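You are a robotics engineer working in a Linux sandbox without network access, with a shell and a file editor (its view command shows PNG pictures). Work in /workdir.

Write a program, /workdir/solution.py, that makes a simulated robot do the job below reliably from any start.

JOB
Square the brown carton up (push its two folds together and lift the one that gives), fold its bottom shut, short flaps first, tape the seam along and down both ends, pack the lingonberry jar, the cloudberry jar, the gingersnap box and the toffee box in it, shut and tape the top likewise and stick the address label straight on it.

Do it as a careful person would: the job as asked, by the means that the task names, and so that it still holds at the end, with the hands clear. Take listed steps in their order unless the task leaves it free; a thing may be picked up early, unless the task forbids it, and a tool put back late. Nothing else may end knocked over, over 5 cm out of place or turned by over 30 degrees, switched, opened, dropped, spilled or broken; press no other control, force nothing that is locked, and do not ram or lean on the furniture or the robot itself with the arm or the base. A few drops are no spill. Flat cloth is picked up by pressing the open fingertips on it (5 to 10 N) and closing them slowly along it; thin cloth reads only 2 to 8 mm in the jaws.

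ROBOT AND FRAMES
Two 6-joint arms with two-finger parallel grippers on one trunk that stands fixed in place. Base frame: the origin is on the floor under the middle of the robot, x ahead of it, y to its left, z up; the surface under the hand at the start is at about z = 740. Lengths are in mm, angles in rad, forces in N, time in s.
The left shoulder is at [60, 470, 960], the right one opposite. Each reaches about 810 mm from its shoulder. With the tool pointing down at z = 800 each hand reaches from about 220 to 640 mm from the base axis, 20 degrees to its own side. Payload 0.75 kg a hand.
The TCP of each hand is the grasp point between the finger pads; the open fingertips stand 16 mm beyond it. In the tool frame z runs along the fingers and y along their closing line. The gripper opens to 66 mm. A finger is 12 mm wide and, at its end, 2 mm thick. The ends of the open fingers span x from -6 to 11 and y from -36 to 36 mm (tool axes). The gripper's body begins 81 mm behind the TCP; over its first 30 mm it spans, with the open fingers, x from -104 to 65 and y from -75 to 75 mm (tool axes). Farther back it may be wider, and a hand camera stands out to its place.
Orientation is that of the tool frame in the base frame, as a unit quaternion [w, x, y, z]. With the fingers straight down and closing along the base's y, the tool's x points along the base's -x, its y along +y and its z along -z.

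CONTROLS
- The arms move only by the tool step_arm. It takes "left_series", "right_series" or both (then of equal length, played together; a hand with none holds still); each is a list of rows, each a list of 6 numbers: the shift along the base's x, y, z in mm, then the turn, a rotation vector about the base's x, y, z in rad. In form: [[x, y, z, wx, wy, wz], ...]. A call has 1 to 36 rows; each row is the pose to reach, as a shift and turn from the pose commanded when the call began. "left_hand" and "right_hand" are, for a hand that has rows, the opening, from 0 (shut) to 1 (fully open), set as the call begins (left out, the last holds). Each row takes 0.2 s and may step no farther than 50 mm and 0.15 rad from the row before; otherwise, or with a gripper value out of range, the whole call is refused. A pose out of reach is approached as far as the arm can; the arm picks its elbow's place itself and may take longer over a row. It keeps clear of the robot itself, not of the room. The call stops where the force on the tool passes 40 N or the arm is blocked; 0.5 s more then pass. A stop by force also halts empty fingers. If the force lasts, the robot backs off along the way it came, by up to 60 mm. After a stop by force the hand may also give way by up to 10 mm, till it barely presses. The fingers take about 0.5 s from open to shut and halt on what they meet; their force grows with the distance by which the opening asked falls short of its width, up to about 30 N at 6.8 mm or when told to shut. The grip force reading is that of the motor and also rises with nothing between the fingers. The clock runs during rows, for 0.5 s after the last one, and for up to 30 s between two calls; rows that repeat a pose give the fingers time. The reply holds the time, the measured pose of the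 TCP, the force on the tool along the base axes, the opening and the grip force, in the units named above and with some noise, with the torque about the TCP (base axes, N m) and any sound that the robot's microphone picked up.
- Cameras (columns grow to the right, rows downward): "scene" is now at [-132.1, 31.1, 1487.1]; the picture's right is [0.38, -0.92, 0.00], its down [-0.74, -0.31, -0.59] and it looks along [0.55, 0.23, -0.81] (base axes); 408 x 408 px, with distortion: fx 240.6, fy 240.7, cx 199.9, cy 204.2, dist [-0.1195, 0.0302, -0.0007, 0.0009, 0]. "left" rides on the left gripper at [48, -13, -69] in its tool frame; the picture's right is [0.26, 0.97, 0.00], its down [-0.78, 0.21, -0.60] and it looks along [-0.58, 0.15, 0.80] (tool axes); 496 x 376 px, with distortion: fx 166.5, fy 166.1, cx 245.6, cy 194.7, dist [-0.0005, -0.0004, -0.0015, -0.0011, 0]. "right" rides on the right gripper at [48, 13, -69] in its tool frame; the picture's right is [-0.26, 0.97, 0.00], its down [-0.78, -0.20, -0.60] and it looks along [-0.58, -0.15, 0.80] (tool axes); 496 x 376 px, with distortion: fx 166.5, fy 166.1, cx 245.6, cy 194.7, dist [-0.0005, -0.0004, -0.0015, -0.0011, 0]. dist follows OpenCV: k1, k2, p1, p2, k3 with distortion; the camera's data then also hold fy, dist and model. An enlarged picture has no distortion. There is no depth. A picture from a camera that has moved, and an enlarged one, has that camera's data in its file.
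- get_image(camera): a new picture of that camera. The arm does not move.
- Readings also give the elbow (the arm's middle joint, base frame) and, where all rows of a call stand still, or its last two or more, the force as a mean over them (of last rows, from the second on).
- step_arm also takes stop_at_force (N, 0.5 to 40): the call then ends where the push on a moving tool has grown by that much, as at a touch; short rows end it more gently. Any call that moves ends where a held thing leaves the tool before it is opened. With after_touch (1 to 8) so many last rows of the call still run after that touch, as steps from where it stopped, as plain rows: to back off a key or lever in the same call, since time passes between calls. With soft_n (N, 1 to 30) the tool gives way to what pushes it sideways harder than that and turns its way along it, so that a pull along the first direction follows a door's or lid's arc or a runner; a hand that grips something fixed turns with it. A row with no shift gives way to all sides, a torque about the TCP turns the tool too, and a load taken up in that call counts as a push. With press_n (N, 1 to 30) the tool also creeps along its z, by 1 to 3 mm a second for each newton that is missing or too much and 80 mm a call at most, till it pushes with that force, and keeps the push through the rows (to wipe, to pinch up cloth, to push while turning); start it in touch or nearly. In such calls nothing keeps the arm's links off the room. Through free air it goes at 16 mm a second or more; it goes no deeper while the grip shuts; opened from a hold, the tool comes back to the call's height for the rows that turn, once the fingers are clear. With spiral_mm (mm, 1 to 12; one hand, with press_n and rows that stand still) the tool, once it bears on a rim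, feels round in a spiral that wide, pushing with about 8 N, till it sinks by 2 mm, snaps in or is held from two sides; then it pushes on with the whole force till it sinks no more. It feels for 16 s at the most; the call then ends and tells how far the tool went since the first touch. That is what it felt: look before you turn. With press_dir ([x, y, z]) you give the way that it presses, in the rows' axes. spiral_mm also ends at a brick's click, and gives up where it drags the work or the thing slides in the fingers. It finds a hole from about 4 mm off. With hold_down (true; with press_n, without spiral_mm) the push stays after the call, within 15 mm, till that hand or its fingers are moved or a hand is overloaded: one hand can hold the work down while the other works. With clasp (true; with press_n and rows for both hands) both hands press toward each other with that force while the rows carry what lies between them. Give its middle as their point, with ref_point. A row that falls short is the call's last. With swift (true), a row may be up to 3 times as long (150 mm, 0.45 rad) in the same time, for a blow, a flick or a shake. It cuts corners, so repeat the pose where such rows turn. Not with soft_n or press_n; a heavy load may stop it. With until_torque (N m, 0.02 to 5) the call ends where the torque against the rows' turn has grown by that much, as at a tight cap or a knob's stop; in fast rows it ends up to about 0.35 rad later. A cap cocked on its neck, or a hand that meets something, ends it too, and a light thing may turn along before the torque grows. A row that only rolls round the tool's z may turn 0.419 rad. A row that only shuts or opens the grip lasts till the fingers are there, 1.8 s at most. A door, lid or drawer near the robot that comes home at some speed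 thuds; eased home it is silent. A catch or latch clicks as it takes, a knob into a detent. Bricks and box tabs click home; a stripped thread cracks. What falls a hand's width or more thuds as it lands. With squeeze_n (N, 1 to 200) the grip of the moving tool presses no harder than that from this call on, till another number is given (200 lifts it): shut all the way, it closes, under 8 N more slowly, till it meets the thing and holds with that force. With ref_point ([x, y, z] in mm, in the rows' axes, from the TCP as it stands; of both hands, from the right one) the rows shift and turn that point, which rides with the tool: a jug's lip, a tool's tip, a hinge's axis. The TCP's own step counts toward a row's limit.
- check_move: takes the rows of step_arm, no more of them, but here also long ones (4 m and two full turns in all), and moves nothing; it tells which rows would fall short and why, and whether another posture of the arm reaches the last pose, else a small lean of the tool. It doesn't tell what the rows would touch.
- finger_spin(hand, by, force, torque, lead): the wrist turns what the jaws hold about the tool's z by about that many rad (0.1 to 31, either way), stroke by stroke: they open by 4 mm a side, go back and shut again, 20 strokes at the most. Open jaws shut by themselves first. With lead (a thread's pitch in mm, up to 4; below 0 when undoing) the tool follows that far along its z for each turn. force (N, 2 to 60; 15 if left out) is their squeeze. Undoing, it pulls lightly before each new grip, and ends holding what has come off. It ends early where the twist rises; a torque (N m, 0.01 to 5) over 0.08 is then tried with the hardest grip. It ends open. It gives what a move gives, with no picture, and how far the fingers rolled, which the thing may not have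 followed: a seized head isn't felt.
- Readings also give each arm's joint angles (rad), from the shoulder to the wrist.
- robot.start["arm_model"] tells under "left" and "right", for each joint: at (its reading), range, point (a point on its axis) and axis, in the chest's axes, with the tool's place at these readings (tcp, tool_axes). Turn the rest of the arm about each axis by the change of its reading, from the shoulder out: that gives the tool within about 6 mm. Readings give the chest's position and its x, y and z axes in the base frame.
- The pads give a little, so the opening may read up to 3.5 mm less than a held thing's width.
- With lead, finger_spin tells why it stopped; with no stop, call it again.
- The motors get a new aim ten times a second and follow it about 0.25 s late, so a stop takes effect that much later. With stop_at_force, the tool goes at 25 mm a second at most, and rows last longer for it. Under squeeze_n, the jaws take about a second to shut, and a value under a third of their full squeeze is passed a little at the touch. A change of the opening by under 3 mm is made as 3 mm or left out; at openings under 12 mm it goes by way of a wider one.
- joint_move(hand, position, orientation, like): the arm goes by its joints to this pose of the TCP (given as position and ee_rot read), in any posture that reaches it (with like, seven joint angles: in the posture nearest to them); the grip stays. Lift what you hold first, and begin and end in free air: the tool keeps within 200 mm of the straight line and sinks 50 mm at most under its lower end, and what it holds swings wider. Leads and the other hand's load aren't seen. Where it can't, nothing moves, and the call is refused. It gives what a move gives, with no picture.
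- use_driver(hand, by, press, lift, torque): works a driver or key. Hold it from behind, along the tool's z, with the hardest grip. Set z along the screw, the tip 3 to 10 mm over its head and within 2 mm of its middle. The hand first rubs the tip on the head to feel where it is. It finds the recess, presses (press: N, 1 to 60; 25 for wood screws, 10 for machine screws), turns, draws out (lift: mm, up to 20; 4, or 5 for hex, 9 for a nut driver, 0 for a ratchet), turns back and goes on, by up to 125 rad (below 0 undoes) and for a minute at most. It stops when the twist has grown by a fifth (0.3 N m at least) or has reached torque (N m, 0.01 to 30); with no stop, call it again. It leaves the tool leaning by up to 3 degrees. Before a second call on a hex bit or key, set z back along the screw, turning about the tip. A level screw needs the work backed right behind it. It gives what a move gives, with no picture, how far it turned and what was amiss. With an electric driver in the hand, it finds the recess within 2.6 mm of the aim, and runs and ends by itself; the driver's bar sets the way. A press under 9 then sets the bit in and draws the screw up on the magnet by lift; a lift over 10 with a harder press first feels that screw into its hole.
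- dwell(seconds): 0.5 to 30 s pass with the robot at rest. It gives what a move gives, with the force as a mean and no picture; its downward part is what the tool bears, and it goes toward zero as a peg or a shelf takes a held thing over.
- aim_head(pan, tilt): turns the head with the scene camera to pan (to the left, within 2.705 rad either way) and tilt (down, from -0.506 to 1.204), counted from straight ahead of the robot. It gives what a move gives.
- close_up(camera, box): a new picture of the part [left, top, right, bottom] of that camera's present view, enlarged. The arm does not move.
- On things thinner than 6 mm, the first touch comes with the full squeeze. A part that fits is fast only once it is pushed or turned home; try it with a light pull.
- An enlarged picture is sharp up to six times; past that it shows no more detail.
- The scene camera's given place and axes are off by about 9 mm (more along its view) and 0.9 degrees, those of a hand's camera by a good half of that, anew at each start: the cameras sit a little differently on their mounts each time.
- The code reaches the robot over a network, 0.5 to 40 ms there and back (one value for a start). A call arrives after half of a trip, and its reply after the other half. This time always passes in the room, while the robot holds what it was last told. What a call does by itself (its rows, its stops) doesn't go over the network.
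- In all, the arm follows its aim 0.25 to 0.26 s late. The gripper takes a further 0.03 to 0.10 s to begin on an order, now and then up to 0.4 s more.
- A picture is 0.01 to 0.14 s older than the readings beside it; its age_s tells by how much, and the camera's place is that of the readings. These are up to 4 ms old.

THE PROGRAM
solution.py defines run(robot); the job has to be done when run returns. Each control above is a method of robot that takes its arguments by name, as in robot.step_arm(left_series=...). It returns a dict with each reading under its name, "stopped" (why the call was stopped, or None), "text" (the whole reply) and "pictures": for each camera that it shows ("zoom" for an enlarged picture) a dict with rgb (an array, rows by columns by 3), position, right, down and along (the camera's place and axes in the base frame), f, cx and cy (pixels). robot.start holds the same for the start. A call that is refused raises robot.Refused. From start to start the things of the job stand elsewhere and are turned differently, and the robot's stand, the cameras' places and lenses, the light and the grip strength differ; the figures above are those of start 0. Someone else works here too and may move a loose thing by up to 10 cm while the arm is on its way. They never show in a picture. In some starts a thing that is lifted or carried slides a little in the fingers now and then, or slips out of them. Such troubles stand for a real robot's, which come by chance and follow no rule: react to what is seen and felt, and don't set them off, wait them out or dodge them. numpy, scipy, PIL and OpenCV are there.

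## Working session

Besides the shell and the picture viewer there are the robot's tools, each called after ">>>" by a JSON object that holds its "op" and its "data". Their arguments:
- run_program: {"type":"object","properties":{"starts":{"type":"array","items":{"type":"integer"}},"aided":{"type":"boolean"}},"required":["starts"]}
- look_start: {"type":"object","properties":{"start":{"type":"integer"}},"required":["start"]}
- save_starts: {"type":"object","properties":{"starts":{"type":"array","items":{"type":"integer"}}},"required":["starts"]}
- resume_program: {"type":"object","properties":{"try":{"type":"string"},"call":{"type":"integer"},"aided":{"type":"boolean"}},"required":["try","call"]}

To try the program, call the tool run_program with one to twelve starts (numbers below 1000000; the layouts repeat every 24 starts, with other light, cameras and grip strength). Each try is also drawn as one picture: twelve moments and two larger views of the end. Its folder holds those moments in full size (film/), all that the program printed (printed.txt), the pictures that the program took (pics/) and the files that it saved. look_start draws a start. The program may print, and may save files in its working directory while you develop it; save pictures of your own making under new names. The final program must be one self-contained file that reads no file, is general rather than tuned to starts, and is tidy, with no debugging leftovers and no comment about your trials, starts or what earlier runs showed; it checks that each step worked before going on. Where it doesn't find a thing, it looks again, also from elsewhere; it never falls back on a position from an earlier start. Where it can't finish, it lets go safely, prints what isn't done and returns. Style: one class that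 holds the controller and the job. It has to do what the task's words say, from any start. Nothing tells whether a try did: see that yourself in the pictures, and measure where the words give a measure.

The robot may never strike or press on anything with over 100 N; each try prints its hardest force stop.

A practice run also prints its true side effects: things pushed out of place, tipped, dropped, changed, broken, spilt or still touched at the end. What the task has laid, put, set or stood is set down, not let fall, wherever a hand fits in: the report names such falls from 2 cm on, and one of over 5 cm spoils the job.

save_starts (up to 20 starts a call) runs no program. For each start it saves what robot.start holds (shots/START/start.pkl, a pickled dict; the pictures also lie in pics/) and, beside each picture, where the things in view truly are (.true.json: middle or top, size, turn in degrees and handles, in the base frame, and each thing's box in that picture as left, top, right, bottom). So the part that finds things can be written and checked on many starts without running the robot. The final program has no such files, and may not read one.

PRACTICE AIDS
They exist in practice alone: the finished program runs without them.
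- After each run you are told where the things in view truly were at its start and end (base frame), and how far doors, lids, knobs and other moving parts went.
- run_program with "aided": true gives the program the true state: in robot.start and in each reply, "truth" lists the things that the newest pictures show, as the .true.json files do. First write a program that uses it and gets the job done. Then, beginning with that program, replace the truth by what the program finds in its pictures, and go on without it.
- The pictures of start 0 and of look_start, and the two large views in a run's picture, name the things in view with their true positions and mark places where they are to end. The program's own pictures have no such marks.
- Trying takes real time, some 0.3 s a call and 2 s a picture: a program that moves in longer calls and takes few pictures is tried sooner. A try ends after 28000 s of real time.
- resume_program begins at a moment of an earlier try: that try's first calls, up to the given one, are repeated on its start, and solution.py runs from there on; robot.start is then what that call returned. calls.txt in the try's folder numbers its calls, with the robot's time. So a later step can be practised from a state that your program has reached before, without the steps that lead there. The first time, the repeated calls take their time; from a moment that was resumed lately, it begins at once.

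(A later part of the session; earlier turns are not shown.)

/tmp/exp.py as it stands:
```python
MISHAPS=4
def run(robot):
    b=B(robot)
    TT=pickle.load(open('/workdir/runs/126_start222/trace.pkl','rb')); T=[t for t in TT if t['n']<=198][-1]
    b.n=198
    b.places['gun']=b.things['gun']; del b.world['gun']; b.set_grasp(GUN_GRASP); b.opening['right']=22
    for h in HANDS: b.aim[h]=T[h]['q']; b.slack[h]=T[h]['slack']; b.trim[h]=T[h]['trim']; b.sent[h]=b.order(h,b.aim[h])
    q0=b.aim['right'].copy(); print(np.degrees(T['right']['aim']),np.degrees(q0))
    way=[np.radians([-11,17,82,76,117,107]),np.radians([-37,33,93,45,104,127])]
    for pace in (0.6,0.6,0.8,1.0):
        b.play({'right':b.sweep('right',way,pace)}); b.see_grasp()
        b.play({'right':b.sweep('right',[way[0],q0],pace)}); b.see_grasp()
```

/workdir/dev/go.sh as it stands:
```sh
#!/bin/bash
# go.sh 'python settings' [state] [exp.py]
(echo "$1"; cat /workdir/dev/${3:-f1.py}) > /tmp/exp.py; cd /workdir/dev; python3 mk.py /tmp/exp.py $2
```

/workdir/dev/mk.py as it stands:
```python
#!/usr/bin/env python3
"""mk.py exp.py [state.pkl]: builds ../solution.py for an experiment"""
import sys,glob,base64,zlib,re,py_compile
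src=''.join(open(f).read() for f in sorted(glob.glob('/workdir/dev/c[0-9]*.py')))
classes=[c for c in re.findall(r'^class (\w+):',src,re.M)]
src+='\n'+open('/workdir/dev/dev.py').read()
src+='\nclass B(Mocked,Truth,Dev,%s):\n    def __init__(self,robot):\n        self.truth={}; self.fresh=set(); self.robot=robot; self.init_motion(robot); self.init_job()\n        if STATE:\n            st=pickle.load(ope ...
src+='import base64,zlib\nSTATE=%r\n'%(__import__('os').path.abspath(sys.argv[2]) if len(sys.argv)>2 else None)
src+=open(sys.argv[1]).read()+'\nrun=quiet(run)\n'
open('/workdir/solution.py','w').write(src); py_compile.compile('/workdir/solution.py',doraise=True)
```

```bash
cd /workdir/dev && cat c5_job.py
```

```text
class Job:
    # ------------------------------------------------------- what steps share

    def pick(self, what, ways, grips, touch=(), without=(), **options):
        """The way with the most room for a step: its key, its paths and the postures in which it begins."""
        room, key, paths, tracks = self.choose(ways, self.obstacles('carton', *without), list(touch), openings=for_both(grips), **options)
        if room < -8:
            raise Failed(f'there is no room to {what}')
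        return key, paths, {h: t[0] for h, t in tracks.items()}

    def begin(self, starts, opening):
        """Bring hands to where a step begins; a hand that has no part in it waits aside."""
        self.park(*[h for h in HANDS if h not in starts])
        self.travel(starts, {h: for_both(opening)[h] for h in starts})

    def go_to_carton(self, starts, opening):
        self.begin(starts, opening)
        self.confirm_carton()

    def leave_carton(self, expected, *others, flaps=()):
        self.set_carton(expected)
        self.park(*HANDS)
        self.see_carton(*others, flaps=flaps)

    def work(self, poses, **options):
        """Follow poses that are given in the carton's floor frame."""
        self.follow(on_floor(self.carton, poses), **options)

    def press(self, poses, stride, **options):
        """The same where the hands may be held up; says whether they may still press harder."""
        went = self.play(self.trace(on_floor(self.carton, poses), stride), **options)
        return went and max(np.linalg.norm(self.reading[h + '_ft_force']) for h in poses[0]) < 33

    def rise(self, hands, by, stride=12):
        self.follow({h: [raised(self.aimed(h), by)] for h in hands}, stride=stride)

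    def across(self):
        """From the left fingertips to the right ones."""
        return np.subtract(*[position + axes @ TOE for position, axes in map(self.pose, HANDS[::-1])])

    def reach_across(self):
        return np.linalg.norm(self.across())

    def come_down(self, hand, name, pose):
        """Lower the open hand round a thing, looking on the way whether it is still there; gives the pose reached."""
        shift = self.confirm(name, hand)
        self.follow({hand: [raised((pose[0] + shift, pose[1]), 36)]})
        self.settle(hand, within=2.5)
        pose = pose[0] + self.confirm(name, hand, shift), pose[1]
        self.follow({hand: [raised(pose, 33), pose]}, stride=8)
        if self.lag(hand)[2] < -12:
            raise Failed(f'the hand has come down on the {name}')
        return pose

    def touch_down(self, poses):
        """Lower the hands to about these poses, till they bear on something; gives how far each then is above its pose."""
        def pressing(hand):
            return vec(-self.lag(hand)[2] / 3.5, self.reading[hand + '_ft_force'][2] / 9)

        self.work([lifted(poses, 22)])
        self.work([lifted(poses, 7)], stride=4, rest=1)
        free, loose = {h: pressing(h) for h in poses}, list(poses)
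        for height in np.arange(5, -18, -2):
            self.work([{h: raised(poses[h], height) for h in loose}], rest=1)
            loose = [h for h in loose if (pressing(h) - free[h]).max() < 1]
            if not loose:
                return {h: self.pose(h)[0][2] - TABLE - poses[h][0][2] for h in poses}
        raise Failed('a hand finds nothing to bear on')

    # ---------------------------------------------------------- squaring it up

    def squaring(self):
        """Where the flat carton is to be squared up, and how far it is shoved meanwhile."""
        if 'flat' not in self.places:
            self.places['flat'] = self.squaring_place(self.carton)[1]
        if self.places['flat'] is None:
            raise Failed('there is no room to square the carton up')
        return self.places['flat']

    def drag(self):
        goal = self.squaring()[0]
        _, paths, starts = self.pick('drag the carton', self.drag_ways(self.carton, goal), 66)
        self.go_to_carton(starts, 66)
        level = self.touch_down({h: relative(self.carton['floor'], path[1]) for h, path in paths.items()})
        self.follow({h: [raised(pose, level[h] - 1.5) for pose in path[2:]] for h, path in paths.items()}, stride=7, press_n=8, press_dir=[0, 0, -1])
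        self.rise(paths, 65)
        for hand in paths:
            self.take_in(hand, 1.0)
        self.leave_carton(goal, self.carton)

    def square_up(self):
        before, lean = self.carton, self.carton['lean']
        shove = self.squaring()[1] if lean < FLAT else 0
        keys, paths, starts = self.pick('square the carton up', self.square_ways(self.carton, shove), 0)
        self.go_to_carton(starts, 0)
        if lean >= FLAT:
            self.touch_down({'left': raised(relative(self.carton['floor'], paths['left'][1]), -1)})
            self.follow({'right': paths['right'][1:2]})
        elif self.lift_fold(shove, keys, (7.8, 6.5, 9.0)[self.tries['square_up', None] % 3 - 1]):
            lean = 60
        else:
            return self.leave_carton(before, *leaning(before))
        self.bend_over(shove, keys, lean)
        self.leave_carton(squared(before, shove), *leaning(before))

    def lift_fold(self, shove, keys, height):
        """Push the flat carton's folds together, the right one at this height, and lift it; says whether it came up."""
        def at(lean, squeeze, sink=2.5):
            return {h: raised(self.at_fold(h, lean, squeeze, shove, *keys[h]), level[h] - sink * (h == 'left')) for h in HANDS}

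        level = dict.fromkeys(HANDS, 0.0)
        level = self.touch_down({h: raised(pose, -(pose[0] + pose[1] @ HEEL)[2]) for h, pose in at(2, -12).items()})
        lean = math.degrees((height - 2) / 140)
        self.work([at(lean, -12)], stride=1)
        self.settle('right', within=0.7)
        self.work([{'left': at(lean, 0)['left']}], stride=4)
        self.slack['left'] *= 0.3       # its joints' friction holds the left hand, and would add to the force that is read
        pressed, flat = 0.0, None
        for squeeze in range(5, 56, 3):
            gentle = self.press([at(lean + 0.24 * max(0.0, pressed - 5), squeeze)], 4, rest=1)
            pressed = self.reach_across() - 340 + squeeze
            if pressed > 8:
                flat = flat or self.reach_across()
                if self.reach_across() < flat - 3:
                    break
                if pressed > 40 or not gentle:
                    self.call('dwell', seconds=3)
                    break
        self.press([at(22, 0.7 * squeeze), at(35, 0.35 * squeeze)], 6)
        if self.has_opened():
            self.work([at(48, 4), at(60, 2, 0)], stride=6)
            return True
        if self.reach_across() > 334:
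            self.press([at(22, 0.4 * squeeze), at(4, 0.4 * squeeze), at(4, -14)], 6)
        else:
            self.rise(['right'], 30)
            self.work([at(45, -12)], stride=6)
        self.rise(HANDS, 60)
        return False

    def bend_over(self, shove, keys, lean):
        """Take the carton well past square, so that it is about square when it has sprung back."""
        def at(*leans):
            return [{h: self.at_fold(h, a, 2 * (a < 85), shove, *keys[h]) for h in HANDS} for a in leans]

        self.work(at(*[a for a in (20, 35, 48, 60, 70, 80, 88, 95, 102, 110, 120) if a > min(lean, 119)]), stride=6)
        for lean in (130, 138, 146):
            if not self.press(at(lean), 6):
                break
        self.work(at(lean - 12, 110, 100, 89), stride=8)
        self.work([{h: (p + vec(SIDE[h] * 14, 0, 6), r) for h, (p, r) in at(88)[0].items()}])

    # ------------------------------------------------------ carrying the carton

    def workplace(self):
        """The carton as it is to stand while its next end is shut."""
        top = UPRIGHT if BOTTOM_UP in self.taped else BOTTOM_UP
        if top not in self.places:
            gun = self.things['gun']
            self.set_thing('gun', self.places.get('gun', gun))      # its own place has to stay free
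            self.places[top] = self.working_place(top)[1]
            self.set_thing('gun', gun)
        if self.places[top] is None:
            raise Failed('there is no room to work on the carton')
        return self.places[top]

    def turn(self, goal):
        before = self.carton
        _, paths, starts = self.pick('turn the carton', self.turn_ways(before, goal), 0)
        self.go_to_carton(starts, 0)
        self.follow({h: p[1:2] for h, p in paths.items()}, stride=12)
        self.settle(*HANDS)
        self.follow({h: p[2:] for h, p in paths.items()}, stride=6, swing=0.05)
        self.rise(HANDS, 60)
        self.leave_carton(goal, before)

    def stand_up(self):
        """One move toward the workplace: straight there, or first up on its end, or first round to where that can be done."""
        before, goal = self.carton, self.workplace()
        if before['top'] is None and min(self.carrying_room(before, goal), self.room_for(self.pinch_ways(before, goal), 30, 0)) < 6:
            top = goal['top']
            room, goal = self.standing_place(before, top)
            turned = self.turning_place(before, top, room + 2)[1] if room < 2 else None
            if turned:
                return self.turn(turned)
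            if goal is None:
                raise Failed('there is no room to stand the carton up')
        _, paths, starts = self.pick('carry the carton', self.pinch_ways(before, goal), 30)
        (hand, path), = paths.items()
        self.go_to_carton(starts, 30)
        self.aimed_at = [changed(goal, lean=90 if self.taped and before['top'] is None else before['lean'], upper=before['upper'].copy())]
        self.settle(hand)
        self.follow({hand: path[1:2]}, stride=8)
        self.grip({hand: 0})
        self.follow({hand: path[2:-2]}, stride=15)
        self.follow({hand: path[-2:-1]}, stride=4)
        self.grip({hand: 30})
        self.follow({hand: path[-1:]}, stride=12)
        self.leave_carton(*self.aimed_at, before)

    def roll_over(self):
        """Take the carton between both hands and roll it a quarter turn."""
        before, goal = self.carton, self.lying_place(self.carton)[1]
        if goal is None:
            raise Failed('there is no room to turn the carton over')
        _, paths, starts = self.pick('clasp the carton', self.clasp_ways(before, goal), CLASPING, kink=0.4)
        self.go_to_carton(starts, CLASPING)
        self.aimed_at = [changed(goal, lean=before['lean'])]
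        self.follow({h: p[1:2] for h, p in paths.items()})
        self.settle(*HANDS)
        self.follow({h: p[2:3] for h, p in paths.items()}, stride=4)
        shift = dict.fromkeys(HANDS, 0.0)
        for k, part in ((2, 0.5), *zip(range(2, 13), [1] * 11)):
            axis, lags = unit(self.across()), {h: self.lag(h) - shift[h] for h in HANDS}
            if k > 2 or part == 1:
                shift = {h: shift[h] + 0.6 * (lags[h] - axis * (axis @ (lags[h] - lags[OTHER[h]])) / 2) for h in HANDS}
            self.push = {h: (TIP * UP, -SIDE[h] * part * 11 * axis @ p[k][1]) for h, p in paths.items()}
            self.follow({h: [(p[k][0] + shift[h], p[k][1])] for h, p in paths.items()}, stride=8, swing=0.06, rest=2 * (k == 2))
            self.note_clasp(paths, k)
            if self.reach_across() < 2 * END - 16:
                break
        self.bear(dict.fromkeys(HANDS))
        axis = unit(self.across())
        self.follow({h: [(self.aimed(h)[0] + SIDE[h] * 22 * axis, self.aimed(h)[1])] for h in HANDS}, stride=6)
        self.rise(HANDS, 50)
        self.leave_carton(*self.aimed_at, before)

    # ---------------------------------------------------------------- the flaps

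    def with_flaps(self, angle, flaps):
        return {**self.carton, 'upper': np.where(np.isin(np.arange(4), flaps), angle, self.carton['upper'])}

    def fold_short_flaps(self):
        def at(*angles):
            return [{h: self.at_short_flap(h, top, a, *keys[h]) for h in HANDS} for a in angles]

        top = self.carton['top']
        keys, _, starts = self.pick('fold the short flaps', self.short_flap_ways(self.carton), 66)
        self.go_to_carton(starts, 66)
        self.work(at(-25))
        self.work(at(*range(-15, 121, 15)), stride=10)
        self.work(at(135, 145, 155, 163) if top == BOTTOM_UP else at(135, 144), stride=4)
        self.call('dwell', seconds=4)
        self.work(at(125, 105, 80, 50), stride=12)
        self.rise(HANDS, 50)
        self.leave_carton(self.with_flaps(90 if top == BOTTOM_UP else 80, SHORT), flaps=SHORT)

    def fold_long_flaps(self):
        empty = self.carton['top'] == BOTTOM_UP
        (first, side, *_), paths, starts = self.pick('fold a long flap', self.first_flap_ways(self.carton), 50, carton_boxes(self.carton, *SIDES))
        second = OTHER[first]
        self.go_to_carton(starts, {first: ASTRIDE * empty, second: 30 if empty else 66})
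        self.follow({h: p[1:2] for h, p in paths.items()}, stride=10)
        if empty:
            self.grip({second: 0})
        self.follow({first: paths[first][2:]}, stride=8)
        self.bear({first: -22 * UP})
        if empty:
            self.grip({second: 30})
        self.follow({second: paths[second][:1]}, stride=12)
        self.set_carton(self.with_flaps(90, [1 + side]))
        _, path, starts = self.pick('fold the other long flap', self.long_flap_ways(self.carton, second, -side), 0,
                                    self.arm_boxes(first, self.aim[first]), enough=10)
        paths.update(path)
        self.travel(starts, {second: 0})
        self.follow({second: paths[second][1:]}, stride=8)
        self.bear({second: -13 * UP})
        self.bear(dict.fromkeys(HANDS))
        self.follow({h: [p[-1], p[-2], p[-4], raised(p[-5], 10), raised(p[-5], 50)] for h, p in paths.items()}, stride=12)
        self.leave_carton(self.with_flaps(48, LONG), flaps=LONG)

    def splay(self):
        def at(*angles):
            return [{h: self.at_long_flap(h, UPRIGHT, a, 55, *keys[h], True) for h in HANDS} for a in angles]

        keys, _, starts = self.pick('bend the long flaps out', self.splay_ways(self.carton), 0)
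        self.go_to_carton(starts, 0)
        self.work(at(20, *range(0, -111, -22)), stride=8)
        self.call('dwell', seconds=4)
        self.work(at(-85, -60, -35), stride=10)
        self.rise(HANDS, 60)
        self.leave_carton(self.with_flaps(SPLAYED[0], LONG), flaps=LONG)

    # ------------------------------------------------------------------- taping

    def take_gun(self):
        self.see('gun')
        _, paths, starts = self.pick('take the tape gun', self.gun_ways(self.things['gun']), 45, without=('gun',), bends={'right': 1}, enough=5)
        self.begin(starts, 45)
        path = paths['right']
        self.come_down('right', 'gun', path[1])
        self.grip({'right': 0}, 5)
        if abs(self.width('right') - HANDLE) > 4:
            raise Failed('the hand has not got the tape gun by its handle')
        self.places.setdefault('gun', self.things['gun'])
        self.follow({'right': path[2:-1]}, stride=10, swing=0.06)
< truncated lines 298-406 >
...       self.hold_down(hold, 66)
        self.see_grasp(True)
        self.steer = self.tilt = 0.0
        force, taken = self.stick(FIRST, lean, 15)
        if not taken:
            self.guide((FIRST, lean, 25), stride=8)
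            raise Failed('the tape does not take')
        self.guide((FIRST - 12, lean, 0), force=force + 2, stride=6)
        self.guide((FIRST - 14, lean, 8), (112, lean, 14), stride=6)
        self.stick(130, lean, 12.5)
        self.guide((128, lean, 12), (110, 0.7 * lean, 16), (92, -10, 16), stride=8)
        force = self.roll_on(self.stick(92, -10, 20)[0] + 5, (68, -5), (44, 0), (20, 0))
        self.let_go()
        self.roll_on(force, (-3, 5), (-26, 10), (-49, 10), (-72, 10), (-95, 10))
        _, lean, self.tilt, hold = self.last_end_way(self.carton, self.grasp, self.obstacles('carton'))
        self.steer = 0.0
        self.guide((-95, 15, 11), (-111, 35, 12), (-125, 78, 12), (-134, 78, 12), stride=7)
        self.hold_down(hold, HOLDING)
        self.see_grasp()
        with contextlib.suppress(Failed):       # how far down the tape has come is seen afterwards
            self.roll_on(self.stick(-134, 78, 15)[0] + 2.5, (-151, (78 + lean) / 2), (LAST, lean))
        self.guide((LAST, lean, 16), stride=5)
        self.let_go()
        self.work([{'right': self.cutting(self.grasp, top)}], stride=10)
        self.put_gun_back()
        self.see_carton(before, flaps=LONG)
        if self.is_taped():
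            self.taped.add(top)

    # ------------------------------------------------------------------ packing

    def take_item(self, hand, name, dips):
        """Lift an item; gives the dip at which the hand holds it."""
        room, dip, paths, tracks = self.item_room(hand, name, self.things[name], dips, rolls=ROLLS[:3] if hand == 'left' else (0,))
        if room < -8:
            raise Failed(f'there is no room to take the {name}')
        rolled = abs(paths[hand][1][1][2, 1])
        self.begin({hand: tracks[hand][0]}, min(66, SIZES[name][1] + GAPE + 25 * rolled))
        self.lift_item(hand, name, paths[hand][1], self.item_in_hand(name, dip))
        return dip

    def lift_item(self, hand, name, pose, bulk):
        on = self.come_down(hand, name, pose)
        above = raised(on, 75)
        self.grip({hand: 0}, 6, squeeze_n=200 if 'jar' in name else 9)
        if not self.has_item(hand, name):
            raise Failed(f'the hand has not got the {name}')
        self.opening[hand] = SIZES[name][1]
        del self.world[name]
        self.load[hand], self.held[hand] = (name, self.things[name], [above, on]), bulk
        self.follow({hand: [above]}, stride=10)

    def has_item(self, hand, name):
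        """A jar is held by its lid, and a box may be held aslant or lie on its side."""
        least, most = (-12, 4) if 'jar' in name else (-14, 13)
        return least < self.width(hand) - SIZES[name][1] < most

    def set_item(self, hand, name, frame, path, packing=False):
        self.travel({hand: inverse(hand, *path[0], 1)[0]}, pace=0.8)
        if packing:
            self.confirm_carton()
        if not self.has_item(hand, name):
            raise Failed(f'the {name} has slipped out')
        self.follow({hand: path[1:-1] + [raised(path[-1], 12)]}, stride=12)
        if packing and self.lag(hand)[2] < -16 and self.tries['pack', name] < 7:
            self.follow({hand: path[-2::-1]}, stride=10)
            raise Failed(f'the {name} does not go down into the carton')
        self.settle(hand)
        self.follow({hand: path[-1:]}, stride=4)
        self.grip({hand: min(66, max(SIZES[name][1], self.width(hand)) + 10)}, 4, squeeze_n=200)
        self.held[hand], self.load[hand] = [], None
        self.follow({hand: path[-2::-1]}, stride=10)
        self.set_thing(name, (frame[0], rz(yaw_of(frame))))
        self.note_set(hand, name)

    def left_dips(self, name):
        """The most room that the left hand has to take an item, and the dips that leave it enough."""
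        rooms = {dip: self.item_room('left', name, self.things[name], [dip], rolls=ROLLS[:3])[0] for dip in DIPS}
        return max(rooms.values()), [dip for dip, room in rooms.items() if room >= min(3, max(rooms.values()) - 1)]

    def shift_item(self, name, place, dips):
        if place is None:
            raise Failed(f'there is no room to set the {name} down')
        _, dip, paths, _ = self.item_room('left', name, place, dips)
        self.take_item('left', name, [dip])
        self.set_item('left', name, place, paths['left'])
        self.park('left')

    def draw_out(self, name, place):
        """Slide a box to a place nearby, between the open fingers."""
        _, _, paths, tracks = self.item_room('left', name, self.things[name], DIPS, rolls=ROLLS)
        self.begin({'left': tracks['left'][0]}, 66)
        position, axes = self.come_down('left', name, paths['left'][1])
        shift = place[0] - self.things[name][0]
        self.follow({'left': [(position + shift + beyond * unit(shift), axes) for beyond in (6, 0)]}, stride=5)
        self.rise(['left'], 75, 10)
        self.set_thing(name, place)
        self.park('left')

    def right_jar(self, name):
        """Take a jar that has fallen over by its belly, and set it down upright."""
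        choice = self.righting_way(name)[1]
        if choice is None:
            raise Failed(f'there is no room to stand the {name} up')
        hand, dip, roll, place = choice
        (_, first), (_, last) = self.belly_ways(hand, [within(self.things[name], (np.zeros(3), ry(90))), place], dip, roll)
        self.begin({hand: inverse(hand, *first[hand][0], 1)[0]}, 66)
        self.lift_item(hand, name, first[hand][1], item_boxes(name, relative(last[hand][1], place)))
        self.set_item(hand, name, place, last[hand])
        self.fallen.discard(name)
        self.park(hand)

    def set_aside(self, name):
        self.see(name)
        if name in self.fallen:
            return self.right_jar(name)
        dips = self.left_dips(name)[1]
        self.shift_item(name, self.spare_place(name, dips)[1], dips)

    def unpacked(self):
        """The items that are still to go in: the boxes first, and from right to left."""
        return sorted(set(ITEMS) - set(self.packed), key=lambda name: ('jar' in name, self.things[name][0][1]))

    def pack(self):
        """Put the next item in, or pass it on to where the right hand can take it, or free it from what hems it in."""
        name, *rest = self.unpacked()
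        self.see(name)
        if name in self.fallen:
            return self.right_jar(name)
        ways, frame = self.ways_in(name), self.things[name]
        right = self.item_room('right', name, frame, ways)[0]
        if right < 3:
            left, dips = self.left_dips(name)
            near = sorted((other for other in rest if np.linalg.norm(self.things[other][0] - frame[0]) < 110), key=lambda other: 'box' in other)
            if 'box' in name and max(left, right) < 1:
                room, place = self.drawn_place(name)
                if min(room, self.item_room('left', name, frame, DIPS, rolls=ROLLS)[0]) > max(left + 2, right + 2, 1 if near else -8):
                    return self.draw_out(name, place)
            room, place = self.passing_place(name, dips, ways)
            if near and max(right, min(left, room)) < (1 if 'jar' in near[0] else -3):
                return self.set_aside(near[0])
            if min(left, room) > right + 2 and self.tries['pack', name] < 6:
                return self.shift_item(name, place, dips)
        self.set_item('right', name, *ways[self.take_item('right', name, ways)], packing=True)
        view = self.look_by('right')
        self.park('right')
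        if self.is_packed(name, view):
            self.packed.append(name)
        self.see_carton()
        if len(self.packed) == len(ITEMS):
            self.world = {k: v for k, v in self.world.items() if k not in ITEMS}

    # ---------------------------------------------------------------- labelling

    def label(self):
        self.see('label')
        ways = dict(self.peel_ways(self.things['label']))
        rooms = {key: self.room_for(self.laying_way(key), 0, -50) for key in ways}
        key, paths, starts = self.pick('take the label', [way for way in ways.items() if rooms[way[0]] >= min(-3, max(rooms.values()))], 20,
                                       self.world['label'] + self.world['carton'], ('label',))
        path = paths['left']
        self.begin(starts, 20)
        self.confirm('label')
        self.follow({'left': path[1:2]})
        self.settle('left')
        self.follow({'left': path[2:3]}, stride=6)
        self.grip({'left': 0}, 5)
        self.follow({'left': path[3:]}, stride=6)
        self.travel(self.pick('lay the label on', self.laying_way(key), 0)[2], pace=0.6)
        if not self.feeder_is_bare():
            raise Failed('the label has stayed on the feeder')
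        slip = self.see_label_slip(key)
        try:
            self.confirm_carton()
        except Failed:
            self.see_carton()
        self.lay_label(self.laying_way(key, *slip)[0][1]['left'])
        self.labelled = self.find_label()

    def lay_label(self, path):
        """The right hand holds the label while the left one lets go, and then pats and wipes it on."""
        def on(x, z=0.0):
            return {'right': raised(self.on_label(x, skew, dip), z)}

        skew, dip = self.pick('wipe the label', self.wipe_ways(), 44, carton_boxes(self.carton))[0]
        self.follow({'left': path[1:2]})
        self.settle('left')
        for part in (path[2:4], path[4:6], path[6:9]):
            self.follow({'left': part}, stride=5)
        self.travel({'right': self.posture('right', within(self.carton['floor'], on(30, 40)['right']))}, {'right': 44})
        self.work([on(30, 2), on(30, -7)], stride=6)
        self.grip({'left': 13})
        self.follow({'left': path[9:]}, stride=5)
        self.work([on(30, 12)])
        self.park('left')
        for x in range(48, -49, -16):
            self.work([on(x, 10), on(x, -2)], stride=6)
            self.bear({'right': -10 * UP})
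            self.push.clear()
            self.work([on(x, 10)], stride=6)
        self.work([on(-48, 22), on(50, 22)], grips={'right': 6})
        self.work([on(50, -4), on(-52, -4), on(-52, 30)], stride=6)
        self.leave_carton(self.carton)

    # ------------------------------------------------------------------ the job

    def init_job(self):
        self.carton, self.aimed_at, self.places, self.load = None, [], {}, dict.fromkeys(HANDS)
        self.taped, self.packed, self.fallen, self.labelled = set(), [], set(), False
        self.steer = self.tilt = 0.0
        self.tries = collections.Counter()

    def astray(self, place, step):
        """Whether the carton is too far from a place; the more often it was taken there, the less exact it has to be."""
        off, tries = relative(self.carton['floor'], place['floor']), self.tries[step, self.carton['top']]
        return tries < 4 and (np.linalg.norm(off[0]) > 14 + 7 * tries or abs(yaw_of(off)) > 5 + 2 * tries)

    def next_step(self):
        """What the carton, as it was last seen, needs next."""
        top, lean, flaps = (self.carton[k] for k in ('top', 'lean', 'upper'))
        if top is None:
            if lean < FLAT and not self.tries['move_gun_aside', top] and gaps(span([self.carton['frame']], self.carton), self.world['gun'])[0] < 9:
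                return self.move_gun_aside
            if lean < FLAT and self.astray(self.squaring()[0], 'drag'):
                return self.drag
            return self.square_up if lean < 74 else self.stand_up
        if top in self.taped:
            off = relative(self.places['gun'], self.things['gun'])
            if (np.linalg.norm(off[0]) > 38 or abs(yaw_of(off)) > 22) and self.tries['tidy_gun', top] < 2:
                return self.tidy_gun
            return self.roll_over if top == BOTTOM_UP else self.label
        if not self.packed and np.abs(flaps).max() < 25 and self.astray(self.workplace(), 'stand_up'):
            return self.stand_up
        if top == UPRIGHT and len(self.packed) < len(ITEMS):
            return self.splay if max(flaps[::2]) > -35 and not self.packed else self.pack
        if min(flaps[::2]) > (34 if self.tries['fold_long_flaps', top] < 2 else 25):
            return self.tape
        return self.fold_short_flaps if min(flaps[1::2]) < 62 else self.fold_long_flaps

    def let_everything_go(self):
        """After a mishap: put down what the hands carry, take them off the carton and bring them aside."""
        self.push.clear()
        if self.grasp is not None and self.width('right') < HANDLE - 8:
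            self.set_grasp(None)
        for hand in HANDS:
            if self.load[hand] and not self.has_item(hand, self.load[hand][0]):
                self.held[hand], self.load[hand] = [], None
            if not self.held[hand]:
                self.grip({hand: np.clip(self.width(hand) + 16, 30, 66)}, squeeze_n=200)
        for hand in HANDS:
            with contextlib.suppress(Failed):
                self.rise([hand], 30)
                self.rise([hand], 50)
        self.park(*[h for h in HANDS if not self.held[h]])
        if self.grasp is not None:
            self.put_gun_back()
        for hand in HANDS:
            if self.load[hand]:
                self.set_item(hand, *self.load[hand])
        self.park(*HANDS)

    def do_job(self):
        mishaps = 0
        while not self.labelled:
            try:
                step, self.aimed_at = self.next_step(), []
                key = step.__name__, self.unpacked()[0] if step == self.pack else self.carton['top']
                self.tries[key] += 1
                if self.tries[key] > (8 if step == self.pack else 6):
                    break
                step()
            except (Failed, self.robot.Refused) as mishap:
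                print(f'Mishap: {mishap}.')
                mishaps += 1
                self.let_everything_go()
                if mishaps > 10:
                    break
                self.take_stock()

    def undone(self):
        steps = {'square the carton up': self.taped or (self.carton and self.carton['lean'] > 74), 'shut and tape the bottom': BOTTOM_UP in self.taped,
                 **{f'pack the {name}': name in self.packed for name in ITEMS},
                 'shut and tape the top': UPRIGHT in self.taped, 'stick the label on': self.labelled}
        return [step for step, done in steps.items() if not done]

    def run(self):
        try:
            self.get_ready()
            self.do_job()
        except (Failed, self.robot.Refused) as mishap:
            print(f'Giving up: {mishap}.')
            with contextlib.suppress(Failed, self.robot.Refused):
                self.let_everything_go()
        print('Not done: ' + ', '.join(self.undone()) + '.' if self.undone() else 'The carton is packed, taped and labelled.')
```

```bash
cd /workdir/dev && ./go.sh 'MISHAPS=6' && sed -n 296,410p c5_job.py
```

```text
        self.places.setdefault('gun', self.things['gun'])
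        self.follow({'right': path[2:-1]}, stride=10, swing=0.06)
        del self.world['gun']
        self.set_grasp(GUN_GRASP)
        self.opening['right'] = HANDLE
        self.follow({'right': path[-1:]}, stride=12)

    def hang_gun(self):
        """A gun that has swivelled swings back where it hangs from fingers that point a little upward."""
        ways = ((None, {'right': [(vec(x, -400, z), tool(heading, -22)) for z in (1100, 1105)]}) for heading in (80, 60, 100) for x in (420, 480))
        self.travel(self.pick('let the tape gun hang', ways, HANDLE, bends={'right': 1})[2], pace=0.6)
        self.call('dwell', seconds=3)
        self.see_grasp()

    def put_gun_back(self, aside=None):
        """It is laid down the way it was taken up, so that its nose is on the table before the hand gets steep."""
        def way():
            self.see_grasp()
            if swivel_of(self.grasp) > 30:
                self.hang_gun()
            return self.pick('put the tape gun back', self.gun_ways_back(aside or self.places['gun']), 45, bends={'right': 1}, held={'right': []}, enough=5)

        self.travel(way()[2], pace=0.6)
        place, paths, starts = way()
        self.travel(starts, pace=0.6)
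        path = paths['right']
        self.follow({'right': path[1:2]}, stride=10)
        self.set_grasp(None)
        self.set_thing('gun', place)
        self.follow({'right': path[2:-1]}, stride=8, swing=0.06)
        self.grip({'right': 45}, 4)
        self.follow({'right': path[-1:]}, stride=12)
        self.park('right')
        self.see('gun')

    def tidy_gun(self):
        self.take_gun()
        self.put_gun_back()

    def move_gun_aside(self):
        """A gun that hems the flat carton in lies farther to the right till it is needed."""
        places = self.gun_places(self.things['gun'], [(0, -y) for y in (105, 90, 75, 60)], 18)
        if places:
            self.take_gun()
            self.put_gun_back(places[0])
            self.places.pop('flat', None)
            self.see_carton()

    def roller(self):
        """The roller's middle in the carton's floor frame, as the arm's readings have it."""
        return relative(self.carton['floor'], within(within(self.pose('right'), self.grasp), (ROLLER, np.eye(3))))[0]

    def guide(self, *stations, force=0.0, **options):
        """Take the roller through stations (way, lean, off), pressing it on with about this force, and keep it to the seam.
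        Pressed on, the gun swivels in the jaws till the roller lies flat, which then runs in line with the TCP."""
        poses = [self.at_seam(self.grasp, self.carton['top'], *s, self.steer, self.tilt) for s in stations]
        normal = outline(self.carton['top'], stations[-1][0])[1]
        self.push['right'] = self.grasp[0] + self.grasp[1] @ ROLLER, -force * normal @ poses[-1][1]
        self.work([{'right': pose} for pose in poses], **options)
        stray = relative(self.carton['floor'], self.pose('right'))[0][1] - poses[-1][0][1] + self.steer if force > 6 else self.roller()[1]
        self.steer = np.clip(self.steer - 0.8 * stray, -12, 12)
        if self.width('right') < HANDLE - 8:
            raise Failed('the tape gun has slipped out')

    def stick(self, way, lean, most):
        """Press the roller on till the tape is heard to take, or with the most force: the force, and whether it was heard."""
        self.guide((way, lean, 8), stride=10, rest=1)
        self.guide((way, lean, 0), stride=3, rest=1)
        taken = 'rip' in self.heard()
        for force in np.arange(2.5, most + 0.1, 2.5):
            self.guide((way, lean, 0), force=force, rest=2)
            if 'rip' in self.heard() or (taken and force >= 5):
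                return force, True
        return most, False

    def roll_on(self, force, *stations):
        """Roll the tape on through stations (way, lean), pressing harder where it isn't heard to run."""
        silent = 0
        for station in stations:
            self.guide((*station, 0), force=force, stride=6)
            silent = 0 if 'rip' in self.heard() else silent + 1
            if silent > 1:
                raise Failed('the tape does not run')
            force += 4 * silent
        return force

    def hold_down(self, hold, opening):
        """The left fingers come down to both sides of the gap between the long flaps, and press them shut."""
        (x, y, *axes), top, flaps = hold, self.carton['top'], self.carton['upper'][::2]
        gap, clear = 35 * (sin(flaps[0]) - sin(flaps[1])), max(10, 70 * cos(min(flaps)))
        above, *way = [self.on_top(top, z, x, y + aside, *axes) for z, aside in ((clear + 18, gap), (clear - 2, gap), (clear / 2, gap), (-5, 0))]
        self.travel({'left': self.posture('left', within(self.carton['floor'], above))}, {'left': opening})
        self.work([{'left': pose} for pose in way], stride=9)
        self.bear({'left': -20 * UP})

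    def let_go(self):
        self.bear({'left': None})
        self.rise(['left'], 40, 9)
        self.set_carton(self.with_flaps(90, LONG + SHORT))
        self.park('left')

    def tape(self):
        """One strip: up the right end, along the seam and down the left end, while the left hand holds the carton."""
        before, top, shut = self.carton, self.carton['top'], self.with_flaps(90, LONG + SHORT)
        self.take_gun()
        self.see_grasp()
        (lean, hold), _, starts = self.pick('tape the right end', self.first_end_ways(shut, self.grasp), {'left': 66, 'right': HANDLE},
                                            carton_boxes(shut), bends=TAPING)
        self.travel({'right': starts['right']}, pace=0.6)
        self.confirm_carton()
        self.hold_down(hold, 66)
        self.see_grasp(True)
        self.steer = self.tilt = 0.0
        force, taken = self.stick(FIRST, lean, 15)
        if not taken:
```

>>> {"op": "run_program", "data": {"starts": [227,251,204,228,207,231,208,232,233,257,205,206], "aided": true}}

```text
start 227: the program ran to its end; ended at 1304 s after 680 calls; force stops 0; side effects: none; picture: runs/129_start227/film.png
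truly, at the start (base frame, mm): brown carton middle [335.0, -137.0, 742.0], turned -113.0 degrees; lingonberry jar middle [312.0, 190.0, 781.0], turned -89.0 degrees; brown carton inside top [294.0, -120.0, 813.0], turned -113.0 degrees; cloudberry jar middle [314.0, 80.0, 781.0], turned -89.0 degrees; gingersnap box middle [225.0, 189.0, 768.0], turned -89.0 degrees; toffee box middle [227.0, 79.0, 765.0], turned -89.0 degrees; address label middle [426.0, 140.0, 815.0], turned -93.0 degrees; label feeder middle [452.0, 139.0, 777.0], turned -93.0 degrees; preserve board middle [271.0, 134.0, 744.0], turned -89.0 degrees; brown carton left bottom flap middle [271.0, -77.0, 748.0], turned to 0.0 degrees (shut 90.0, open 0.0); brown carton front bottom flap middle [255.0, -103.0, 742.0], turned to 0.0 degrees (shut 90.0, open 0.0); brown carton left wall middle [347.0, -109.0, 748.0], turned to 2.0 degrees (shut 90.0, open 0.0); brown carton back bottom flap middle [201.0, -232.0, 751.0], turned to 0.0 degrees (shut 90.0, open 0.0); brown carton left top flap middle [422.0, -141.0, 748.0], turned to 0.0 degrees (shut 90.0, open 0.0); brown carton back wall middle [280.0, -266.0, 751.0], turned to 178.0 degrees (shut 90.0, open 0.0); brown carton front top flap middle [414.0, -171.0, 742.0], turned to 0.0 degrees (shut 90.0, open 0.0)
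truly, at the end (base frame, mm): brown carton middle [407.0, -87.0, 792.0], turned -55.0 degrees; lingonberry jar middle [321.0, -152.0, 776.0], turned -37.0 degrees; address label middle [329.0, -145.0, 845.0], turned -146.0 degrees; blue tape gun middle [372.0, -429.0, 769.0], turned 17.0 degrees; brown carton right top flap middle [387.0, -186.0, 839.0], turned to 89.9 degrees (shut 90.0, open 0.0); yellow t-shirt middle [557.0, -669.0, 781.0], its own corners (two of the hem, then the upper outer ends) [[561.0, -733.0, 745.0], [561.0, -680.0, 745.0], [661.0, -648.0, 745.0], [482.0, -726.0, 745.0]], the middle of its top edge [569.0, -603.0, 746.0], 18% lying open; brown carton right wall middle [408.0, -215.0, 792.0], turned to 87.2 degrees (shut 90.0, open 0.0); brown carton back top flap middle [322.0, -155.0, 843.0], turned to 90.3 degrees (shut 90.0, open 0.0)
truly, parts that move: brown carton left bottom flap turns from 90 (shut) to 0 (open) degrees: 0 at the start, 0 to 156.4 on the way, 89.7 at the end; brown carton front bottom flap turns from 90 (shut) to 0 (open) degrees: 0 at the start, -5.4 to 90.4 on the way, 90 at the end; brown carton left wall turns from 90 (shut) to 0 (open) degrees: 2 at the start, 2 to 135.1 on the way, 87.2 at the end; brown carton back bottom flap turns from 90 (shut) to 0 (open) degrees: 0 at the start, -1.5 to 90.4 on the way, 90 at the end; brown carton left top flap turns from 90 (shut) to 0 (open) degrees: 0 at the start, -2.7 to 135.4 on the way, 89.9 at the end; brown carton back wall turns from 90 (shut) to 0 (open) degrees: 178 at the start, 45 to 178 on the way, 92.8 at the end; brown carton front top flap turns from 90 (shut) to 0 (open) degrees: 0 at the start, -105.4 to 90.7 on the way, 90.2 at the end; brown carton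 back top flap turns from 90 (shut) to 0 (open) degrees: 0 at the start, -114.8 to 90.4 on the way, 90.3 at the end
END

start 251: the program ran to its end; ended at 1385 s after 729 calls; force stops 0; side effects: none; picture: runs/129_start251/film.png
truly, at the start (base frame, mm): brown carton middle [335.0, -137.0, 742.0], turned -113.0 degrees; lingonberry jar middle [312.0, 190.0, 781.0], turned -89.0 degrees; brown carton inside top [294.0, -120.0, 813.0], turned -113.0 degrees; cloudberry jar middle [314.0, 80.0, 781.0], turned -89.0 degrees; gingersnap box middle [225.0, 189.0, 768.0], turned -89.0 degrees; toffee box middle [227.0, 79.0, 765.0], turned -89.0 degrees; address label middle [427.0, 140.0, 815.0], turned -93.0 degrees; brown carton left bottom flap middle [271.0, -77.0, 748.0], turned to 0.0 degrees (shut 90.0, open 0.0); brown carton front bottom flap middle [255.0, -103.0, 742.0], turned to 0.0 degrees (shut 90.0, open 0.0); brown carton left wall middle [346.0, -109.0, 748.0], turned to 2.0 degrees (shut 90.0, open 0.0); preserve board middle [271.0, 134.0, 744.0], turned -89.0 degrees; label feeder middle [452.0, 138.0, 777.0], turned -93.0 degrees; brown carton back bottom flap middle [201.0, -232.0, 751.0], turned to 0.0 degrees (shut 90.0, open 0.0); brown carton left top flap middle [422.0, -141.0, 748.0], turned to 0.0 degrees (shut 90.0, open 0.0); brown carton back wall middle [280.0, -266.0, 751.0], turned to 178.0 degrees (shut 90.0, open 0.0); brown carton front top flap middle [414.0, -171.0, 742.0], turned to 0.0 degrees (shut 90.0, open 0.0)
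truly, at the end (base frame, mm): brown carton middle [410.0, -95.0, 792.0], turned -55.0 degrees; cloudberry jar middle [330.0, -156.0, 776.0], turned -69.0 degrees; address label middle [330.0, -152.0, 845.0], turned -146.0 degrees; blue tape gun middle [373.0, -430.0, 769.0], turned 17.0 degrees; brown carton right top flap middle [390.0, -194.0, 839.0], turned to 89.9 degrees (shut 90.0, open 0.0); yellow t-shirt middle [557.0, -669.0, 781.0], its own corners (two of the hem, then the upper outer ends) [[561.0, -733.0, 745.0], [561.0, -680.0, 745.0], [660.0, -649.0, 745.0], [481.0, -726.0, 745.0]], the middle of its top edge [568.0, -604.0, 746.0], 18% lying open; brown carton back top flap middle [326.0, -162.0, 843.0], turned to 90.2 degrees (shut 90.0, open 0.0); brown carton right wall middle [412.0, -222.0, 792.0], turned to 87.2 degrees (shut 90.0, open 0.0); brown carton back wall middle [297.0, -183.0, 792.0], turned to 92.8 degrees (shut 90.0, open 0.0)
truly, parts that move: brown carton left bottom flap turns from 90 (shut) to 0 (open) degrees: 0 at the start, 0 to 155.6 on the way, 89.7 at the end; brown carton front bottom flap turns from 90 (shut) to 0 (open) degrees: 0 at the start, -4.7 to 90.4 on the way, 90 at the end; brown carton left wall turns from 90 (shut) to 0 (open) degrees: 2 at the start, 2 to 135.1 on the way, 87.2 at the end; brown carton back bottom flap turns from 90 (shut) to 0 (open) degrees: 0 at the start, -1.6 to 90.4 on the way, 90 at the end; brown carton left top flap turns from 90 (shut) to 0 (open) degrees: 0 at the start, -2.8 to 125.2 on the way, 89.9 at the end; brown carton back wall turns from 90 (shut) to 0 (open) degrees: 178 at the start, 45 to 178 on the way, 92.8 at the end; brown carton front top flap turns from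 90 (shut) to 0 (open) degrees: 0 at the start, -105.3 to 90.7 on the way, 90.2 at the end; brown carton back top flap turns from 90 (shut) to 0 (open) degrees: 0 at the start, -113.7 to 90.5 on the way, 90.2 at the end
END

start 204: the program ran to its end; ended at 1189 s after 608 calls; force stops 0; side effects: none; picture: runs/129_start204/film.png
truly, at the start (base frame, mm): brown carton middle [307.0, -50.0, 742.0], turned -79.0 degrees; lingonberry jar middle [232.0, 338.0, 781.0], turned 83.0 degrees; brown carton inside top [263.0, -58.0, 813.0], turned -79.0 degrees; cloudberry jar middle [245.0, 447.0, 781.0], turned 83.0 degrees; gingersnap box middle [319.0, 328.0, 768.0], turned 83.0 degrees; toffee box middle [331.0, 437.0, 765.0], turned 83.0 degrees; address label middle [446.0, 340.0, 815.0], turned -113.0 degrees; brown carton left wall middle [301.0, -20.0, 748.0], turned to 2.0 degrees (shut 90.0, open 0.0); brown carton left bottom flap middle [220.0, -35.0, 748.0], turned to 0.0 degrees (shut 90.0, open 0.0); brown carton left top flap middle [382.0, -5.0, 748.0], turned to 0.0 degrees (shut 90.0, open 0.0); brown carton front bottom flap middle [222.0, -66.0, 742.0], turned to 0.0 degrees (shut 90.0, open 0.0); label feeder middle [470.0, 330.0, 777.0], turned -113.0 degrees; brown carton front top flap middle [392.0, -33.0, 742.0], turned to 0.0 degrees (shut 90.0, open 0.0); preserve board middle [280.0, 388.0, 744.0], turned 83.0 degrees; brown carton back wall middle [333.0, -187.0, 751.0], turned to 178.0 degrees (shut 90.0, open 0.0); brown carton back bottom flap middle [248.0, -203.0, 751.0], turned to 0.0 degrees (shut 90.0, open 0.0)
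truly, at the end (base frame, mm): brown carton middle [416.0, -94.0, 792.0], turned -54.0 degrees; cloudberry jar middle [344.0, -151.0, 776.0], turned 54.0 degrees; address label middle [338.0, -152.0, 845.0], turned -146.0 degrees; blue tape gun middle [335.0, -375.0, 769.0], turned 21.0 degrees; preserve board middle [280.0, 388.0, 744.0], turned 84.0 degrees; yellow t-shirt middle [557.0, -569.0, 781.0], its own corners (two of the hem, then the upper outer ends) [[561.0, -633.0, 745.0], [561.0, -580.0, 745.0], [660.0, -549.0, 745.0], [481.0, -626.0, 745.0]], the middle of its top edge [568.0, -504.0, 746.0], 18% lying open; label feeder middle [470.0, 330.0, 777.0], turned -113.0 degrees; brown carton right top flap middle [397.0, -193.0, 839.0], turned to 89.9 degrees (shut 90.0, open 0.0); washing tub middle [570.0, -577.0, 775.0], turned 0.0 degrees; brown carton back top flap middle [333.0, -162.0, 843.0], turned to 90.2 degrees (shut 90.0, open 0.0); brown carton right wall middle [419.0, -221.0, 792.0], turned to 87.2 degrees (shut 90.0, open 0.0); brown carton back wall middle [304.0, -183.0, 792.0], turned to 92.8 degrees (shut 90.0, open 0.0)
truly, parts that move: brown carton left wall turns from 90 (shut) to 0 (open) degrees: 2 at the start, 2 to 135.1 on the way, 87.2 at the end; brown carton left bottom flap turns from 90 (shut) to 0 (open) degrees: 0 at the start, 0 to 155.1 on the way, 89.7 at the end; brown carton left top flap turns from 90 (shut) to 0 (open) degrees: 0 at the start, -4 to 133.3 on the way, 89.9 at the end; brown carton front bottom flap turns from 90 (shut) to 0 (open) degrees: 0 at the start, -1.5 to 90.4 on the way, 90.1 at the end; brown carton front top flap turns from 90 (shut) to 0 (open) degrees: 0 at the start, -105.7 to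 90.7 on the way, 90.2 at the end; brown carton back wall turns from 90 (shut) to 0 (open) degrees: 178 at the start, 45 to 178 on the way, 92.8 at the end; brown carton back bottom flap turns from 90 (shut) to 0 (open) degrees: 0 at the start, -1.8 to 90.4 on the way, 90 at the end; brown carton back top flap turns from 90 (shut) to 0 (open) degrees: 0 at the start, -111.9 to 90.4 on the way, 90.2 at the end
END

start 228: the program ran to its end; ended at 1421 s after 749 calls; force stops 0; side effects: none; picture: runs/129_start228/film.png
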